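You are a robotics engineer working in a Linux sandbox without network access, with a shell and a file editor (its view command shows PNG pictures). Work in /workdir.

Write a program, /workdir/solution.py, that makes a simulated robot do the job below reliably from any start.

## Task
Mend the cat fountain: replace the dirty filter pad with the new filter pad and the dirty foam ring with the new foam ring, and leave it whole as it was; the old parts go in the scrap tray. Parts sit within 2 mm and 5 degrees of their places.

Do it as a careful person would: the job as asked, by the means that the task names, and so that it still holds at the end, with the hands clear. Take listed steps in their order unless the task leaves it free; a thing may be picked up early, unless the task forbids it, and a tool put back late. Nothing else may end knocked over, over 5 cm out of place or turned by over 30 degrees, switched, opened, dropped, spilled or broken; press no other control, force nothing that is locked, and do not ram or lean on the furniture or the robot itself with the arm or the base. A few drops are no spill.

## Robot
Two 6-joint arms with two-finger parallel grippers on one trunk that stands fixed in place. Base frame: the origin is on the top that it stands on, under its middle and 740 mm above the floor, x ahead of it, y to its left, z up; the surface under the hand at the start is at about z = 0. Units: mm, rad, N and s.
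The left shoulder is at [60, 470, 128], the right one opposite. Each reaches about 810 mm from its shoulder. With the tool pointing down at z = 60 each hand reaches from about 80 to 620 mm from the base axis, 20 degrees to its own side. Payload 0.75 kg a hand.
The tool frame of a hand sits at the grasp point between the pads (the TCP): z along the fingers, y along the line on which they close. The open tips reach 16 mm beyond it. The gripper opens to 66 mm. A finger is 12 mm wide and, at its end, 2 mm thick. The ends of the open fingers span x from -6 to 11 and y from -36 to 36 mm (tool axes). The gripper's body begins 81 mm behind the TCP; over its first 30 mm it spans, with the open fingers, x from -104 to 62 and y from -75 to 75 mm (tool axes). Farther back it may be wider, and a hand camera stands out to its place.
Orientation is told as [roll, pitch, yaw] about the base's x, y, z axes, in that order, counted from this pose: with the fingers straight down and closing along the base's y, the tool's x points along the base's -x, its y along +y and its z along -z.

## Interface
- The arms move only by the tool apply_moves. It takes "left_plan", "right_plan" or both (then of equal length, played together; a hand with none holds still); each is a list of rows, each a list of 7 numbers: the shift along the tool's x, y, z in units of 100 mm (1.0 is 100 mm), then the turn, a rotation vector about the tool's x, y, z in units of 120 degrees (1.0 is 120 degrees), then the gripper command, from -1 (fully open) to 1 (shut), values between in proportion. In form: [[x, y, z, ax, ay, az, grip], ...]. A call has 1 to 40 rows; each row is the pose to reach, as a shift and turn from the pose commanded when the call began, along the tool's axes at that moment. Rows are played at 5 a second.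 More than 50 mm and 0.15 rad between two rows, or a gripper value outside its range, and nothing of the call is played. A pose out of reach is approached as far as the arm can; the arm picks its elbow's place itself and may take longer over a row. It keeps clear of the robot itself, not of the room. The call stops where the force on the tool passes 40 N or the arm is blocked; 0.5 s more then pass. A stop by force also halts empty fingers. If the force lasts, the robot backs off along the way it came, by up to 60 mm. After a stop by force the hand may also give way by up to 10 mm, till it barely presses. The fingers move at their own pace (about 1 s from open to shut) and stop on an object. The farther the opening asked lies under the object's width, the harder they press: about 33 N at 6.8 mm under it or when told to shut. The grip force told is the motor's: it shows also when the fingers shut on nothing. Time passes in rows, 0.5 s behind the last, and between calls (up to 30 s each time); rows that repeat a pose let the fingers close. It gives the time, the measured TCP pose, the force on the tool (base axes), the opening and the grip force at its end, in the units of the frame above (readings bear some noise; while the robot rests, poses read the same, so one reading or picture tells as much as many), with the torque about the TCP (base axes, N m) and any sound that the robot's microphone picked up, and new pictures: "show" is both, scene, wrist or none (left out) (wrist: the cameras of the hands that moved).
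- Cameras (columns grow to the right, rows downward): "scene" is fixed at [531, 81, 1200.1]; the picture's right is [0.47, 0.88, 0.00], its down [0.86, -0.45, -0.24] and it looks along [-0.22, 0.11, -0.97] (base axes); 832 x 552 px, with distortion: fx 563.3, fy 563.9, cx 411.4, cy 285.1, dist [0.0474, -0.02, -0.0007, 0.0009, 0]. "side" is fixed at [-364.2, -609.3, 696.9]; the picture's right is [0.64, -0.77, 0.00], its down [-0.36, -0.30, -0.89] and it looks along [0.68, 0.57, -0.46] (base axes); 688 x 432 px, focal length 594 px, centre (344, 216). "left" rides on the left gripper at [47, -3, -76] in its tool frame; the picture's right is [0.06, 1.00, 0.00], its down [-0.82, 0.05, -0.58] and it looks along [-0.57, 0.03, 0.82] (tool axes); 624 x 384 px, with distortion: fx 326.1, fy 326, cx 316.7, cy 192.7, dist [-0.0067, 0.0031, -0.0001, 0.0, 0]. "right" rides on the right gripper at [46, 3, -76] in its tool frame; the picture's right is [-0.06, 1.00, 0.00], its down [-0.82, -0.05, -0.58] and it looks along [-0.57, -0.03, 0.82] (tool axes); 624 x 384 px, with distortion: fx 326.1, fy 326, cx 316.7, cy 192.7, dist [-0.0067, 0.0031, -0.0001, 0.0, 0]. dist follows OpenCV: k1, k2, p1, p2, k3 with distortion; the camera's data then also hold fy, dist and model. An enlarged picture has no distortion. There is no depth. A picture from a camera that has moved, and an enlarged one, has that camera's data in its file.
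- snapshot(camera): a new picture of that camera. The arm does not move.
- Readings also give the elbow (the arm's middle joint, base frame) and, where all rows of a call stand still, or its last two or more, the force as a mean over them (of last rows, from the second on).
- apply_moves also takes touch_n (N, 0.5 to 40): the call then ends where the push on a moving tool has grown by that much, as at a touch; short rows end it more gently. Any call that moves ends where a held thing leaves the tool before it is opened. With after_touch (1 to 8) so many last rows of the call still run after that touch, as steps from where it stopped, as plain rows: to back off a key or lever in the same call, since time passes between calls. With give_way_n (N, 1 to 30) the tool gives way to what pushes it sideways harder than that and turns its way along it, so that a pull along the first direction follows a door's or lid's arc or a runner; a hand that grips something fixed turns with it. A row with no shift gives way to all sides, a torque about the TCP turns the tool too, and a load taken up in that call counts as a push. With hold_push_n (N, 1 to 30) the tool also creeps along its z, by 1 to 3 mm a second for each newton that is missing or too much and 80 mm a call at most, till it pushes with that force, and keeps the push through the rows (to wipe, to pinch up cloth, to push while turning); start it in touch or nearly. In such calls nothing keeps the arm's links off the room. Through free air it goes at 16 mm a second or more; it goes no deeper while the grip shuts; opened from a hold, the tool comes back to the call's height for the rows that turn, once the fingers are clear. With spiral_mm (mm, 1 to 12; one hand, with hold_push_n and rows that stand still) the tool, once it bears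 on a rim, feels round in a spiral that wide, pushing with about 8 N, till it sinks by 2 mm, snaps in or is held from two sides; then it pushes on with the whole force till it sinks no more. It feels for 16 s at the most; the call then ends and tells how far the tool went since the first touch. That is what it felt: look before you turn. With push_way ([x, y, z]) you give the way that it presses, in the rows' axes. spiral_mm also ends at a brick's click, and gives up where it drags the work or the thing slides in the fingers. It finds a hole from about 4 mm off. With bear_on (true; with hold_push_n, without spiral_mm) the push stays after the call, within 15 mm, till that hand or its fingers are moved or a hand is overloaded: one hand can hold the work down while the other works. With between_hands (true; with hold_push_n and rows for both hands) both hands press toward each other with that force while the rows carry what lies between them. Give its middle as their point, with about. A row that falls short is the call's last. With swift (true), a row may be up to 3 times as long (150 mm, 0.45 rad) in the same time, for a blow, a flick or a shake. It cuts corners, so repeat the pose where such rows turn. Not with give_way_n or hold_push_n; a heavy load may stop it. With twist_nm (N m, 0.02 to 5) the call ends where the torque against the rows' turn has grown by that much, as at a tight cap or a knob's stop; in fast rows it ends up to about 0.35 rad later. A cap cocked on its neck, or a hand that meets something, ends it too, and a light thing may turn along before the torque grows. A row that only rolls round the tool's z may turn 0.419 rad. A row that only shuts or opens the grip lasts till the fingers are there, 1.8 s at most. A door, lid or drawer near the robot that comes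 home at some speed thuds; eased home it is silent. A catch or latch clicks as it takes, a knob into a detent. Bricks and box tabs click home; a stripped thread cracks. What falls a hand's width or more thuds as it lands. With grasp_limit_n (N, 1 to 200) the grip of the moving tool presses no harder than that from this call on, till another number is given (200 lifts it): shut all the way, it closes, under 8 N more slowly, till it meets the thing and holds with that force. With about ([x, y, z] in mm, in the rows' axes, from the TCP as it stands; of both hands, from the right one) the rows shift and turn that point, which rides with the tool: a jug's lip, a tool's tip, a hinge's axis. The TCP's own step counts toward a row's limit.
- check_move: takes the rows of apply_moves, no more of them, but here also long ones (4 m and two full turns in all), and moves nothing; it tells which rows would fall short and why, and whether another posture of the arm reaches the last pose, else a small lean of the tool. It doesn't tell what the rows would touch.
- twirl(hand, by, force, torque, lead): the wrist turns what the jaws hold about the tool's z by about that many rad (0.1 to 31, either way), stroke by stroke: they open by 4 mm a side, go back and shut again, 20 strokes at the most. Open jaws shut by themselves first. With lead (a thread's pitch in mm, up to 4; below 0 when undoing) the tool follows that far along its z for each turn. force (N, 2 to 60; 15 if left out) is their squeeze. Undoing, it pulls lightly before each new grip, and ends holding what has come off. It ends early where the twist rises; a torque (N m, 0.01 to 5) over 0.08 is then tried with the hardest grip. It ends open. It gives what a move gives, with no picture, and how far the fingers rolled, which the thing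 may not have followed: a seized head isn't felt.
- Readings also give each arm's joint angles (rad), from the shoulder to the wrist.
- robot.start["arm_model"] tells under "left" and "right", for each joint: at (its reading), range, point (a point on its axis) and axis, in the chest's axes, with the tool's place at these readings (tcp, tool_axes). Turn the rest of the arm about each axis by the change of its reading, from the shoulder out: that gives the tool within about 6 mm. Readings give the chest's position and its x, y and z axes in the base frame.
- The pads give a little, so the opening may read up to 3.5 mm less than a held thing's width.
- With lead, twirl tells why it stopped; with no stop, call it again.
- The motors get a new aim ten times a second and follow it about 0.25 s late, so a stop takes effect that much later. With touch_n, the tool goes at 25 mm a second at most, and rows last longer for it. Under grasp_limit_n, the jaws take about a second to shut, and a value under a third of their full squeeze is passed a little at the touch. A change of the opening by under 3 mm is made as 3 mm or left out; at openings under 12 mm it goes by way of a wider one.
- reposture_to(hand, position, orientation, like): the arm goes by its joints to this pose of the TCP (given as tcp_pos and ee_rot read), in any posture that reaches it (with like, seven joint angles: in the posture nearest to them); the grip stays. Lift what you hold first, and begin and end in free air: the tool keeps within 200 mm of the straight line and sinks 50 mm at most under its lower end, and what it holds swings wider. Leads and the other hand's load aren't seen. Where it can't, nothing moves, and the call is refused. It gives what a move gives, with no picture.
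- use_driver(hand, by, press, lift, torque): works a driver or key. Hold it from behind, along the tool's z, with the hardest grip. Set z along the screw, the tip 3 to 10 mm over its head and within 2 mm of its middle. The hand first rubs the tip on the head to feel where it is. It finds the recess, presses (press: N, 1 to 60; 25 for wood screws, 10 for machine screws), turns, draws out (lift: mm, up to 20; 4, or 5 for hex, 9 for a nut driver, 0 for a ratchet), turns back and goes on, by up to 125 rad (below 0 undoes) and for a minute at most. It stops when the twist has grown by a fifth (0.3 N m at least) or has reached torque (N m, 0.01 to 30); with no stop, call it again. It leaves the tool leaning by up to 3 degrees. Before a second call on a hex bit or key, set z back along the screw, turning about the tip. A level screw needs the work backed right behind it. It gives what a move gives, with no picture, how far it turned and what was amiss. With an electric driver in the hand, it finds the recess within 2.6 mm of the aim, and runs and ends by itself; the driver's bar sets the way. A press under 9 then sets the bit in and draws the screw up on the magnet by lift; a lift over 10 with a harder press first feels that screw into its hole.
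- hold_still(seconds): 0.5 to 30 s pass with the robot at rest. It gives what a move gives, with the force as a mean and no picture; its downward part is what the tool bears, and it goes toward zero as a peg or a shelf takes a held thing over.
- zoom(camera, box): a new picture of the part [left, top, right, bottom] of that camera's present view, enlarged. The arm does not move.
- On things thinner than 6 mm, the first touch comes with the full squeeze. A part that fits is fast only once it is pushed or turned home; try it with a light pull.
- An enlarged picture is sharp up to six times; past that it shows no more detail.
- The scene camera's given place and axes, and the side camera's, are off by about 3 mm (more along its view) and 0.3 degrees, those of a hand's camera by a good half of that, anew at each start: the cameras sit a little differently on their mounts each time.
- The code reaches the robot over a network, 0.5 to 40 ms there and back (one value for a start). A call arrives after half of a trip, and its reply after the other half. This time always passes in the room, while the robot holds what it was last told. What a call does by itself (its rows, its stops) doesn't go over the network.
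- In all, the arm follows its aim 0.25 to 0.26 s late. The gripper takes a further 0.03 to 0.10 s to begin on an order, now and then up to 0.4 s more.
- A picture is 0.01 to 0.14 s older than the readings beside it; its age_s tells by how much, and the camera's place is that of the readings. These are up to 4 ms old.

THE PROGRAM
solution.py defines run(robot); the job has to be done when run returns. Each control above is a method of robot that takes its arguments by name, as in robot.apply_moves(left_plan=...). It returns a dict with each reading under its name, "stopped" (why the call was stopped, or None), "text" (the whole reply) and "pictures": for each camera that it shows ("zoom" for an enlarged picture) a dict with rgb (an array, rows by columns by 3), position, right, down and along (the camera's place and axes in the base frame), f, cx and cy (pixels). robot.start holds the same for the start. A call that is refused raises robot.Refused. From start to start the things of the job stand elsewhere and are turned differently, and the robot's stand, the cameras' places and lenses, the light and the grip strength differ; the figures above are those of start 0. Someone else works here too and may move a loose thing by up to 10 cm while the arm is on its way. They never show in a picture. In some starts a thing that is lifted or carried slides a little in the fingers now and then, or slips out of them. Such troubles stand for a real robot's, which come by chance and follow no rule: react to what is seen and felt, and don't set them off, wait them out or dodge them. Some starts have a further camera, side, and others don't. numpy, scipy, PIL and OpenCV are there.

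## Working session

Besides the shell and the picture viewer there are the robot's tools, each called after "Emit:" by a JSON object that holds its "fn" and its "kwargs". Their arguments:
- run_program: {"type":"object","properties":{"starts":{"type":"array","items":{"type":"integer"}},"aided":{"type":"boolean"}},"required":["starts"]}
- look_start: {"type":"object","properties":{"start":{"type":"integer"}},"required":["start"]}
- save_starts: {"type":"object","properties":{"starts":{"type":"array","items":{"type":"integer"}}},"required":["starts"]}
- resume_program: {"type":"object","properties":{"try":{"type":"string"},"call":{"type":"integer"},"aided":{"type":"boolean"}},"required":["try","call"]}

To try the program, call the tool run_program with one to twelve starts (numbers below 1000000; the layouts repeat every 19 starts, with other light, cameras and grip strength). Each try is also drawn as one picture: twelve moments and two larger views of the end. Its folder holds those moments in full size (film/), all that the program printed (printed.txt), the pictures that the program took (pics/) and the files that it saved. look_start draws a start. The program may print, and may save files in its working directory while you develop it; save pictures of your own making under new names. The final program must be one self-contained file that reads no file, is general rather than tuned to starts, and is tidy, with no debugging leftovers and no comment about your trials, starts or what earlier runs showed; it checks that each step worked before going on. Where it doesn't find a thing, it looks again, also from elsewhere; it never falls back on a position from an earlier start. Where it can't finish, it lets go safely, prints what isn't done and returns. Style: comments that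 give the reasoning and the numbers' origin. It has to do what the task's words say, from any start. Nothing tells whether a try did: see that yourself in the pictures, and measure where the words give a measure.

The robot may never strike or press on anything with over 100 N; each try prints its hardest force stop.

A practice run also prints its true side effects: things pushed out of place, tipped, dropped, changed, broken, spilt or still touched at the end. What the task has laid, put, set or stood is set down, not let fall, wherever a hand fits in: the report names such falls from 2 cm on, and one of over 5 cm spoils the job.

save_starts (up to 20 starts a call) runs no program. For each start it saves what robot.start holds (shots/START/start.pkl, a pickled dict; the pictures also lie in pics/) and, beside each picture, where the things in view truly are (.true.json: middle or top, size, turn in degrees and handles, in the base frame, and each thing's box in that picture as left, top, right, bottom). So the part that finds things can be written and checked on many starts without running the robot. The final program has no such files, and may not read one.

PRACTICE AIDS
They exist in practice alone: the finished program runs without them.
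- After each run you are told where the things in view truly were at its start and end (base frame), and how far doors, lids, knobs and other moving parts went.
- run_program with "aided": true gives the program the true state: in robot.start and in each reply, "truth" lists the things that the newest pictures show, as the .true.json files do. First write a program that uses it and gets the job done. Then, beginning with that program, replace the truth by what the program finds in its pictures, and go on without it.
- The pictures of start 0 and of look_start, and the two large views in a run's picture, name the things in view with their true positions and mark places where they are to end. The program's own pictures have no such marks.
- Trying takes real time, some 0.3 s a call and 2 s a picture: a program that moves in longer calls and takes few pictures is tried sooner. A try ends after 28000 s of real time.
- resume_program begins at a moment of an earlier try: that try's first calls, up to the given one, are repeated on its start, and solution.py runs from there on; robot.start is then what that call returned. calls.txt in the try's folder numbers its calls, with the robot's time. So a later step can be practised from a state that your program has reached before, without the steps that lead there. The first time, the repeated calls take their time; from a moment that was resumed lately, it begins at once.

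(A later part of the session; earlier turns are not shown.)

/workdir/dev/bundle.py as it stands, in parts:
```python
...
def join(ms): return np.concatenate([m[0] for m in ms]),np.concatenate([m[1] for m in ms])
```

```bash
cd /workdir; wc -l solution.py; ls runs | tail -30; for r in runs/075_* runs/076_*; do echo -n "$r: "; ls $r/pics/*.png | sed 's/.*_//; s/.png//' | cut -c1 | tr -d '\n' | python3 -c "import sys,itertools;print(' '.join(k+str(len(list(g))) for k,g in itertools.groupby(sys.stdin.read())))"; done
```

```text
2119 solution.py
069_start620003
070_start620003
071_start620003
072_start620003
073_start620003
074_start620006
075_start710001
075_start710002
075_start710003
075_start710004
075_start710005
075_start710006
075_start710007
075_start710008
075_start710009
075_start710010
075_start710011
075_start710012
076_start710013
076_start710014
076_start710015
076_start710016
076_start710017
076_start710018
076_start710019
076_start710020
076_start710021
076_start710022
076_start710023
076_start710024
runs/075_start710001: l1 r1 s2 l1 r1 s1 z4 l15 s1 l5 s1 l6 s1 l2 r7 s1 r2 l4 s1 l6 s1 l6 s1 l6 s1 l7 s1 l10 s1 l7 s1 l7 s1 l7 s1 l4 s2 z1 s2 z1
runs/075_start710002: l1 r1 s2 l1 r1 s1 z4 l15 s1 l5 s1 l6 s1 l2 r10 s1 r2 l4 s1 l6 s1 l6 s1 l6 s1 l7 s1 l7 s1 l7 s1 l7 s1 l7 s1 l4 s2 z1 s2 z1
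runs/075_start710003: l1 r1 s2 l1 r1 s1 z4 l15 s1 l5 s1 l6 s1 l2 r7 s1 r2 l4 s1 l6 s1 l6 s1 l6 s1 l7 s1 l7 s1 l7 s1 l7 s1 l7 s1 l4 s2 z1 s2 z1
runs/075_start710004: l1 r1 s2 l1 r1 s1 z4 l15 s1 l5 s1 l6 s1 l2 r7 s1 r2 l4 s1 l6 s1 l6 s1 l6 s1 l8 s1 l7 s1 l7 s1 l7 s1 l7 s1 l4 s2 z1 s2 z1
runs/075_start710005: l1 r1 s2 l1 r1 s1 z4 l15 s1 l5 s1 l6 s1 l2 r7 s1 r2 l4 s1 l6 s1 l6 s1 l6 s1 l8 s1 l7 s1 l7 s1 l7 s1 l7 s1 l4 s2 z1 s2 z1
runs/075_start710006: l1 r1 s2 l1 r1 s1 z4 l15 s1 l5 s1 l6 s1 l2 r7 s1 r2 l4 s1 l6 s1 l6 s1 l6 s1 l7 s1 l7 s1 l7 s1 l7 s1 l7 s1 l4 s2 z1 s2 z1
runs/075_start710007: l1 r1 s2 l1 r1 s1 z4 l15 s1 l5 s1 l6 s1 l2 r7 s1 r2 l4 s1 l6 s1 l6 s1 l6 s1 l6 s1 l4 s1 l6 s1 l7 s1 l7 s1 l7 s1 l7 s1 l7 s1 l4 s2 z1 s2 z1
runs/075_start710008: l1 r1 s2 l1 r1 s1 z4 l15 s1 l5 s1 l6 s1 l2 r7 s1 r2 l4 s1 l6 s1 l7 s1 l6 s1 l6 s1 l7 s1 l7 s1 l7 s1 l7 s1 l7 s1 l4 s2 z1 s2 z1
runs/075_start710009: l1 r1 s2 l1 r1 s1 z4 l15 s1 l5 s1 l6 s1 l2 r7 s1 l3 r3 s1 r2 l4 s1 l6 s1 l6 s1 l6 s1 l7 s1 l7 s1 l7 s1 l7 s1 l7 s1 l4 s2 z1 s2 z1
runs/075_start710010: l1 r1 s2 l1 r1 s1 z4 l15 s1 l5 s1 l6 s1 l2 r7 s1 r2 l4 s1 l6 s1 l6 s1 l6 s1 l7 s1 l7 s1 l7 s1 l7 s1 l7 s1 l4 s2 z1 s2 z1
runs/075_start710011: l1 r1 s2 l1 r1 s1 z4 l15 s1 l5 s1 l6 s1 l2 r7 s1 r2 l4 s1 l6 s1 l6 s1 l6 s1 l8 s1 l9 s1 l5 s1 l7 s1 l7 s1 l7 s1 l7 s1 l4 s2 z1 s2 z1
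runs/075_start710012: l1 r1 s2 l1 r1 s1 z5 l15 s1 l5 s1 l6 s1 l2 r10 s1 r2 l4 s1 l6 s1 l6 s1 l6 s1 l7 s1 l7 s1 l7 s1 l7 s1 l7 s1 l4 s2 z1 s2 z1
runs/076_start710013: l1 r1 s2 l1 r1 s1 z4 l15 s1 l5 s1 l6 s1 l2 r7 s1 r2 l4 s1 l7 s1 l6 s1 l7 s1 l6 s1 l6 s1 l7 s1 l7 s1 l7 s1 l7 s1 l7 s1 l4 s2 z1 s2 z1
runs/076_start710014: l1 r1 s2 l1 r1 s1 z4 l15 s1 l5 s1 l6 s1 l2 r7 s1 r2 l4 s1 l6 s1 l6 s1 l6 s1 l7 s1 l7 s1 l7 s1 l7 s1 l7 s1 l4 s2 z1 s2 z1
runs/076_start710015: l1 r1 s2 l1 r1 s1 z4 l15 s1 l5 s1 l6 s1 l2 r10 s1 r2 l4 s1 l6 s1 l6 s1 l6 s1 l7 s1 l7 s1 l7 s1 l7 s1 l7 s1 l4 s2 z1 s2 z1
runs/076_start710016: l1 r1 s2 l1 r1 s1 z4 l15 s1 l5 s1 l6 s1 l2 r7 s1 r2 l4 s1 l6 s1 l6 s1 l6 s1 l7 s1 l7 s1 l7 s1 l7 s1 l7 s1 l4 s2 z1 s2 z1
runs/076_start710017: l1 r1 s2 l1 r1 s1 z4 l15 s1 l5 s1 l6 s1 l2 r7 s1 r2 l4 s1 l6 s1 l6 s1 l6 s1 l7 s1 l7 s1 l7 s1 l7 s1 l7 s1 l4 s2 z1 s2 z1
runs/076_start710018: l1 r1 s2 l1 r1 s1 z4 l15 s1 l5 s1 l6 s1 l2 r7 s1 r2 l4 s1 l6 s1 l6 s1 l6 s1 l7 s1 l7 s1 l7 s1 l7 s1 l7 s1 l4 s2 z1 s2 z1
runs/076_start710019: l1 r1 s2 l1 r1 s1 z4 l15 s1 l5 s1 l6 s1 l2 r7 s1 r2 l4 s1 l6 s1 l6 s1 l6 s1 l7 s1 l7 s1 l7 s1 l10 s1 l7 s1 l7 s1 l4 s2 z1 s2 z1
runs/076_start710020: l1 r1 s2 l1 r1 s1 z4 l15 s1 l5 s1 l6 s1 l2 r7 s1 r2 l4 s1 l6 s1 l8 s1 l6 s1 l7 s1 l7 s1 l7 s1 l7 s1 l7 s1 l4 s2 z1 s2 z1
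runs/076_start710021: l1 r1 s2 l1 r1 s1 z4 l15 s1 l5 s1 l6 s1 l7 s1 l2 r7 s1 r2 l4 s1 l6 s1 l6 s1 l6 s1 l8 s1 l8 s1 l8 s1 l7 s1 l7 s1 l7 s1 l7 s1 l4 s2 z1 s2 z1
runs/076_start710022: l1 r1 s2 l1 r1 s1 z4 l15 s1 l5 s1 l6 s1 l2 r7 s1 r2 l4 s1 l6 s1 l6 s1 l6 s1 l7 s1 l7 s1 l7 s1 l7 s1 l7 s1 l4 s2 z1 s2 z1
runs/076_start710023: l1 r1 s2 l1 r1 s1 z4 l15 s1 l5 s1 l6 s1 l7 s1 l2 r7 s1 r2 l4 s1 l6 s1 l6 s1 l7 s1 l7 s1 l7 s1 l7 s1 l7 s1 l7 s1 l4 s2 z1 s2 z1
runs/076_start710024: l1 r1 s2 l1 r1 s1 z4 l15 s1 l5 s1 l6 s1 l2 r7 s1 r2 l4 s1 l6 s1 l6 s1 l6 s1 l7 s1 l7 s1 l7 s1 l7 s1 l7 s1 l4 s2 z1 s2 z1
```

```bash
cd /workdir; for r in runs/075_* runs/076_*; do echo "== $r: $(wc -l < $r/calls.txt) calls"; cat $r/printed.txt | head -20; done
```

```text
== runs/075_start710001: 787 calls
The fountain is mended.
== runs/075_start710002: 763 calls
The fountain is mended.
== runs/075_start710003: 744 calls
The fountain is mended.
== runs/075_start710004: 773 calls
The fountain is mended.
== runs/075_start710005: 756 calls
The fountain is mended.
== runs/075_start710006: 754 calls
The fountain is mended.
== runs/075_start710007: 890 calls
The fountain is mended.
== runs/075_start710008: 804 calls
The fountain is mended.
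== runs/075_start710009: 806 calls
The fountain is mended.
== runs/075_start710010: 755 calls
The fountain is mended.
== runs/075_start710011: 835 calls
The fountain is mended.
== runs/075_start710012: 778 calls
The fountain is mended.
== runs/076_start710013: 842 calls
The fountain is mended.
== runs/076_start710014: 756 calls
The fountain is mended.
== runs/076_start710015: 765 calls
The fountain is mended.
== runs/076_start710016: 781 calls
The fountain is mended.
== runs/076_start710017: 746 calls
The fountain is mended.
== runs/076_start710018: 737 calls
The fountain is mended.
== runs/076_start710019: 807 calls
The fountain is mended.
== runs/076_start710020: 771 calls
The fountain is mended.
== runs/076_start710021: 917 calls
The fountain is mended.
== runs/076_start710022: 738 calls
The fountain is mended.
== runs/076_start710023: 809 calls
The fountain is mended.
== runs/076_start710024: 756 calls
The fountain is mended.
```

```bash
cd /workdir; cat dev/pic; echo; cat dev/mont.py; echo; head -5 runs/075_start710007/calls.txt | cut -c1-300; ls runs/075_start710007; ls runs/075_start710007/pics | grep png | tr '\n' ' '
```

```text
#!/usr/bin/env python3
# pic run call [call...] : the pictures of these snapshot calls (nearest at or after) as /tmp/m.png
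import sys,glob,subprocess
run=glob.glob(f'/workdir/runs/{sys.argv[1]}*')[0]
calls=[int(l.split()[0]) for l in open(run+'/calls.txt') if l.split()[-1] in('snapshot','zoom')]
files=[f for f in sorted(glob.glob(run+'/pics/*.png'),key=lambda f:int(f.split('/')[-1].split('_')[0])) if not f.split('/')[-1].startswith('000')]
calls=calls[len(calls)-len(files):]
sel=[files[next(i for i,c in enumerate(calls) if c>=int(a))] for a in sys.argv[2:]]
subprocess.run(['python3','/workdir/dev/mont.py','/tmp/m.png',str(min(3,len(sel))),'620',*sel])

import sys
from PIL import Image
# mont.py out cols width files...
out,cols,w=sys.argv[1],int(sys.argv[2]),int(sys.argv[3]); fs=sys.argv[4:]
ims=[Image.open(f).convert('RGB') for f in fs]; ims=[i.resize((w,int(i.height*w/i.width)),Image.LANCZOS) for i in ims]
h=max(i.height for i in ims); W=Image.new('RGB',(w*cols,h*((len(ims)+cols-1)//cols)))
for k,i in enumerate(ims): W.paste(i,(w*(k%cols),h*(k//cols)))
W.save(out)

1 0.2 s snapshot
2 1.0 s reposture_to
3 1.0 s check_move
4 5.6 s apply_moves
5 5.6 s snapshot
calls.txt
film
film.png
pics
printed.txt
solution.py
000_left.png 000_right.png 000_scene.png 000_side.png 001_left.png 006_right.png 007_scene.png 008_zoom.png 010_zoom.png 011_zoom.png 013_zoom.png 018_left.png 023_left.png 028_left.png 032_left.png 037_left.png 042_left.png 047_left.png 052_left.png 057_left.png 061_left.png 066_left.png 071_left.png 080_left.png 085_left.png 099_left.png 103_scene.png 104_left.png 118_left.png 123_left.png 128_left.png 158_left.png 162_scene.png 163_left.png 176_left.png 180_left.png 186_left.png 200_left.png 218_left.png 222_scene.png 223_left.png 236_left.png 245_right.png 249_right.png 253_right.png 258_right.png 262_right.png 267_right.png 278_right.png 282_scene.png 283_right.png 295_right.png 303_left.png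 308_left.png 317_left.png 327_left.png 332_scene.png 333_left.png 345_left.png 350_left.png 355_left.png 369_left.png 391_left.png 395_scene.png 396_left.png 408_left.png 412_left.png 418_left.png 434_left.png 446_left.png 450_scene.png 451_left.png 462_left.png 466_left.png 470_left.png 476_left.png 487_left.png 494_scene.png 499_left.png 503_left.png 507_left.png 511_left.png 516_left.png 528_left.png 532_scene.png 533_left.png 557_left.png 558_left.png 560_left.png 565_scene.png 566_left.png 578_left.png 582_left.png 586_left.png 591_left.png 603_left.png 607_scene.png 608_left.png 629_left.png 635_left.png 640_left.png 644_left.png 649_left.png 660_left.png 664_scene.png 665_left.png 687_left.png 693_left.png 698_left.png 702_left.png 707_left.png 720_left.png 724_scene.png 725_left.png 743_left.png 753_left.png 757_left.png 762_left.png 767_left.png 778_left.png 782_scene.png 783_left.png 809_left.png 817_left.png 821_left.png 826_left.png 831_left.png 844_left.png 848_scene.png 849_left.png 873_left.png 879_left.png 883_left.png 887_left.png 892_left.png 906_left.png 910_scene.png 911_left.png 923_left.png 929_left.png 933_left.png 937_scene.png 938_scene.png 939_zoom.png 940_scene.png 941_scene.png 942_zoom.png 
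```

```bash
cd /workdir; sed -n 1,140p solution.py
```

```text
"""Mends the cat fountain: a new filter pad and a new foam ring go in, and the dirty ones go to the scrap tray.

From the bottom up, these parts are threaded on the pump's riser tube: foam ring, pump cage, filter holder, filter pad,
steel dome and flower spout. The left arm takes them off one by one, stands the clean ones on free spots of the table
and threads them back together with the new ones. The right arm helps where the left one does not reach, as at the tray.

Things are found by fitting the edges of their known shapes to pictures. The same fits calibrate the arms, whose
readings are several degrees off. Each step is checked by sight or by feel; after a setback the program sees how things
stand and begins that step again.

Lengths are in mm, angles in rad and forces in N, in the robot's base frame unless noted otherwise.
"""

import contextlib
import copy
import itertools
import math

import cv2
import numpy as np
from scipy.spatial.transform import Rotation

DEG = math.pi / 180
UP = np.array([0.0, 0.0, 1.0])
TOOL_DOWN = np.diag([-1.0, 1.0, -1.0])      # the tool's axes at roll = pitch = yaw = 0


class Setback(Exception):
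    """A step did not work out; it is worth looking again and trying anew."""


class NoWay(Setback):
    """The arm cannot get to any of the poses in question."""


class Refusal(Setback):
    """The robot did not accept a call, and nothing has moved."""


class DeadEnd(Exception):
    """The job cannot go on."""


# ---------------------------------------------------------------- geometry

def turn(vector):
    return cv2.Rodrigues(np.asarray(vector, float))[0]


def turn_vector(matrix):
    return Rotation.from_matrix(matrix).as_rotvec()


def turn_about(axis, angle):
    """The turn about x, y or z (0, 1, 2); an array of angles gives an array of turns."""
    matrix = np.zeros(np.shape(angle) + (3, 3))
    a, b = (axis + 1) % 3, (axis + 2) % 3
    matrix[..., axis, axis] = 1
    matrix[..., a, a] = matrix[..., b, b] = np.cos(angle)
    matrix[..., b, a] = np.sin(angle)
    matrix[..., a, b] = -np.sin(angle)
    return matrix


def turn_x(angle):
    return turn_about(0, angle)


def turn_y(angle):
    return turn_about(1, angle)


def turn_z(angle):
    return turn_about(2, angle)


def turn_between(a, b):
    """The smallest turn that takes the direction a to b."""
    axis = np.cross(a, b)
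    size = norm(axis)
    if size < 1e-9:
        return np.eye(3) if a @ b > 0 else turn_x(math.pi)
    return turn(axis / size * math.atan2(size, a @ b))


def norm(vector):
    return float(np.linalg.norm(vector))


def wrap(angle, period=2 * math.pi):
    return (angle + period / 2) % period - period / 2


def heading(angle):
    return np.array([math.cos(angle), math.sin(angle), 0.0])


def circle(radius, z, count):
    """Points and tangents of a circle round the z axis."""
    angles = (np.arange(count) + 0.5) * 2 * math.pi / count
    cos, sin = np.cos(angles), np.sin(angles)
    return (np.column_stack([radius * cos, radius * sin, np.full(count, float(z))]),
            np.column_stack([-sin, cos, np.zeros(count)]))


def segment(a, b, count):
    """Points and tangents of the straight edge from a to b."""
    a, b = np.array(a, float), np.array(b, float)
    return a + np.outer((np.arange(count) + 0.5) / count, b - a), np.tile((b - a) / norm(b - a), (count, 1))


def joined(edges):
    return tuple(np.concatenate(column) for column in zip(*edges))


def repeated(edge, times):
    """An edge and its copies, evenly spread round the z axis."""
    turns = turn_z(np.arange(times) * 2 * math.pi / times)
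    return joined([(edge[0] @ R.T, edge[1] @ R.T) for R in turns])


class Pose:
    """A place p and axes R (columns). A part's frame sits in the middle of its foot, with z up its axis."""

    def __init__(self, p=(0, 0, 0), R=None):
        self.p = np.array(p, float)
        self.R = np.eye(3) if R is None else np.array(R, float)

    def __mul__(self, other):
        return Pose(self.p + self.R @ other.p, self.R @ other.R)

    def inverse(self):
        return Pose(-self.R.T @ self.p, self.R.T)

    def carry(self, points):
        return np.asarray(points) @ self.R.T + self.p

    def moved(self, shift):
        return Pose(self.p + shift, self.R)
```

```bash
cd /workdir; grep -n "^class \|^    def \|^def " solution.py | sed -n 60,220p
```

```text
390:def edge_score(view, pixels, normals):
398:def edge_candidates(view, pixels, normals, reach):
410:def spread(across, height, tilt, yaw=10):
415:def fit(view, model, guess, doubt, blur=4.0):
449:def fused(sightings, guess, doubt):
459:def best_spin(view, model, pose):
468:def slid(view, model, pose, reach, keep):
486:def search(view, model, guess, doubt, reach, depths=(0,), spins=1, tries=3):
527:def holder_shape():
537:def pad_shape(spoke, rim):
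545:def flower_shape():
557:class TrayShape(Shape):
560:    def __init__(self):
568:    def edges(self, eye):
582:class Thing:
586:    def __init__(self, name, shape, roughness=spread(0.15, 0.3, 0.1)):
592:    def touched(self):
595:    def shown(self, view):
599:    def looks_right(self, view, pose):
602:    def turned_like(self, pose, earlier):
608:class Tray(Thing):
609:    def __init__(self):
612:    def shown(self, view):
617:class Part(Thing):
626:    def __init__(self, name, shape, seat, hold, gates, foot_hold=None, notches=None, patch=None, dirty=False,
637:    def empty(self):
641:    def falls(self):
645:    def on_its_head(self):
648:    def is_flipped(self):
652:    def grasp(self, yaw, lean):
657:    def rim_grasp(self, yaw, lean, depth):
668:    def goes_in(self, grip):
673:    def looks_right(self, view, pose):
687:def ring_part(name, dirty):
695:def pad_part(name, dirty):
721:def on_both_fingers(points, opening):
726:def chain(q):
734:def unchain(pose):
748:def hand_axes(yaw, lean=0.0):
753:def lean_of(grip):
758:class Calibration:
766:    def __init__(self, shoulder):
774:    def frames(self, errors):
778:    def tool(self, q):
782:    def joints(self, tool):
786:    def add(self, q, seen, thing, height):
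803:    def solve(self, records, places):
837:class Link:
840:    def __init__(self, robot):
844:    def call(self, control, **arguments):
853:    def first_picture(self, camera):
856:    def picture(self, camera):
859:    def enlarged(self, camera, box):
863:def eased(length, stride):
873:class Arm:
881:    def __init__(self, link, side):
892:    def reading(self, name):
895:    def read_pose(self):
898:    def joints(self):
901:    def pose(self):
904:    def has_measured(self, thing):
907:    def bearing(self, point):
910:    def reaches(self, pose):
915:    def take_command(self, aim):
927:    def plan(self, commands):
939:    def can_follow(self, poses):
944:    def play(self, commands, **options):
958:    def follow(self, poses, trust):
975:    def learn(self, way, short):
983:    def along(self, corners, stride=20.0, trust=0.6):
993:    def line(self, goal, stride=20.0, trust=0.6):
996:    def settle(self, goal, point=PINCH, across=0.6, height=1.5):
1004:    def set_fingers(self, opening, force=FIRM):
1010:    def look(self):
1022:    def placed(self, view):
1026:    def find_fingers(self):
1036:    def skin(self, opening):
1051:    def arc(self, start, goal, pull):
1068:def disc(radius):
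1072:def is_table(red, green, blue):
1077:def is_tray(red, green, blue):
1081:class Table:
1087:    def __init__(self, shoulders):
1099:    def distances(self, point):
1102:    def cells(self, points):
1107:    def colours(self, view, z=0.0):
1116:    def take_in(self, view):
1124:    def lies_under(self, thing):
1131:    def block(self, point):
1135:    def heights(self, things, margin):
1148:    def clearance(self, points, heights):
1152:    def room(self, things):
1159:    def tray_in(self, view):
1171:    def strangers(self, view, things):
1184:    def tiles(self, view):
1196:def is_found(seen):
1200:def triangulated(views, model, pose, doubt, reach=0):
1208:def support(views, model, pose):
1218:def is_solid(view, shape, pose):
1224:def attitudes(tilts, step):
1230:def likeliest(view, model, poses, tile, keep):
1248:class World:
1249:    def __init__(self, link, shoulders):
1265:    def things(self, but=None):
1269:    def heights(self, margin, but=None):
1272:    def in_tray(self, point, margin=0):
1275:    def level(self, thing, point):
1281:    def stands(self, part):
1285:    def sits(self, part, pose=None):
1294:    def is_home(self, part):
1301:    def is_scrapped(self, part):
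1305:    def showing(self):
1314:    def top(self):
1317:    def fountain(self):
1321:    def around(self, point, but=(), arm=None):
1328:    def model(self, thing, arm=None):
1331:    def stand(self, thing, xy, yaw):
1340:    def lose(self, part, last_pose):
1348:    def enter(self, arm, view, thing, seen, height):
1361:    def sight(self, arm, thing, reach=12, view=None):
1388:    def sight_bowl(self, arm, view, fountain, foot):
1396:    def sight_inside(self, arm, view, part):
1404:    def place_inside(self, part, pose):
1410:    def gauge(self, arm, part, views):
1418:    def scene(self):
1423:    def close_up(self, view, point, radius):
1431:    def missing(self, scene):
1442:    def is_taken(self, point, thing):
1447:    def discover(self, view, thing):
1466:    def resting_poses(self, part, points, tilts):
1479:    def suspects(self, view, part, tilts, site, radius):
1489:    def trace(self, views, part, site, radius):
1516:class Job:
1517:    def __init__(self, robot):
1525:    def routes(self, arm, goal):
1541:    def travel(self, arm, goals, depth=0.0):
1556:    def high_pose(self, arm, bearing):
1559:    def rest(self, arm):
1567:    def viewpoints(self, arm, point, distance, twist=0.0, lean=0.0):
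1579:    def survey(self, arm):
1589:    def views(self):
1597:    def find(self, thing):
1600:    def locate(self, arm, thing, twist=0.0, lean=0.0):
1619:    def review(self):
1630:    def sites(self, part):
1642:    def trace(self, part):
1657:    def calibrate(self, arm, thing, views):
1661:    def prepare(self):
1677:    def other(self, arm):
1680:    def lower(self, arm, goal, up=UP):
1695:    def grips(self, arm, part, onward):
1718:    def pick(self, arm, part, onward=lambda grip: 0):
1749:    def turn_to_flats(self, arm, part, yaw, lean):
1762:    def lift(self, arm, part, yaw):
1779:    def check_grip(self, arm):
1801:    def let_go(self, arm, place, rise):
1811:    def fetch(self, arm, part, onward=lambda grip: 0):
1828:    def take_over(self, arm, part):
1839:    def places(self, arm, points, margin):
1860:    def put_down(self, arm, points, margin=20):
1879:    def free_points(self, part, costs):
```

```bash
cd /workdir; r=runs/075_start710007/pics; python3 dev/mont.py /tmp/m.png 4 470 $r/462_left.png $r/466_left.png $r/470_left.png $r/476_left.png $r/487_left.png $r/494_scene.png $r/499_left.png $r/503_left.png $r/507_left.png $r/511_left.png $r/516_left.png $r/528_left.png $r/532_scene.png $r/533_left.png $r/557_left.png $r/558_left.png $r/560_left.png $r/565_scene.png $r/566_left.png $r/578_left.png
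```

```text
(no output)
```

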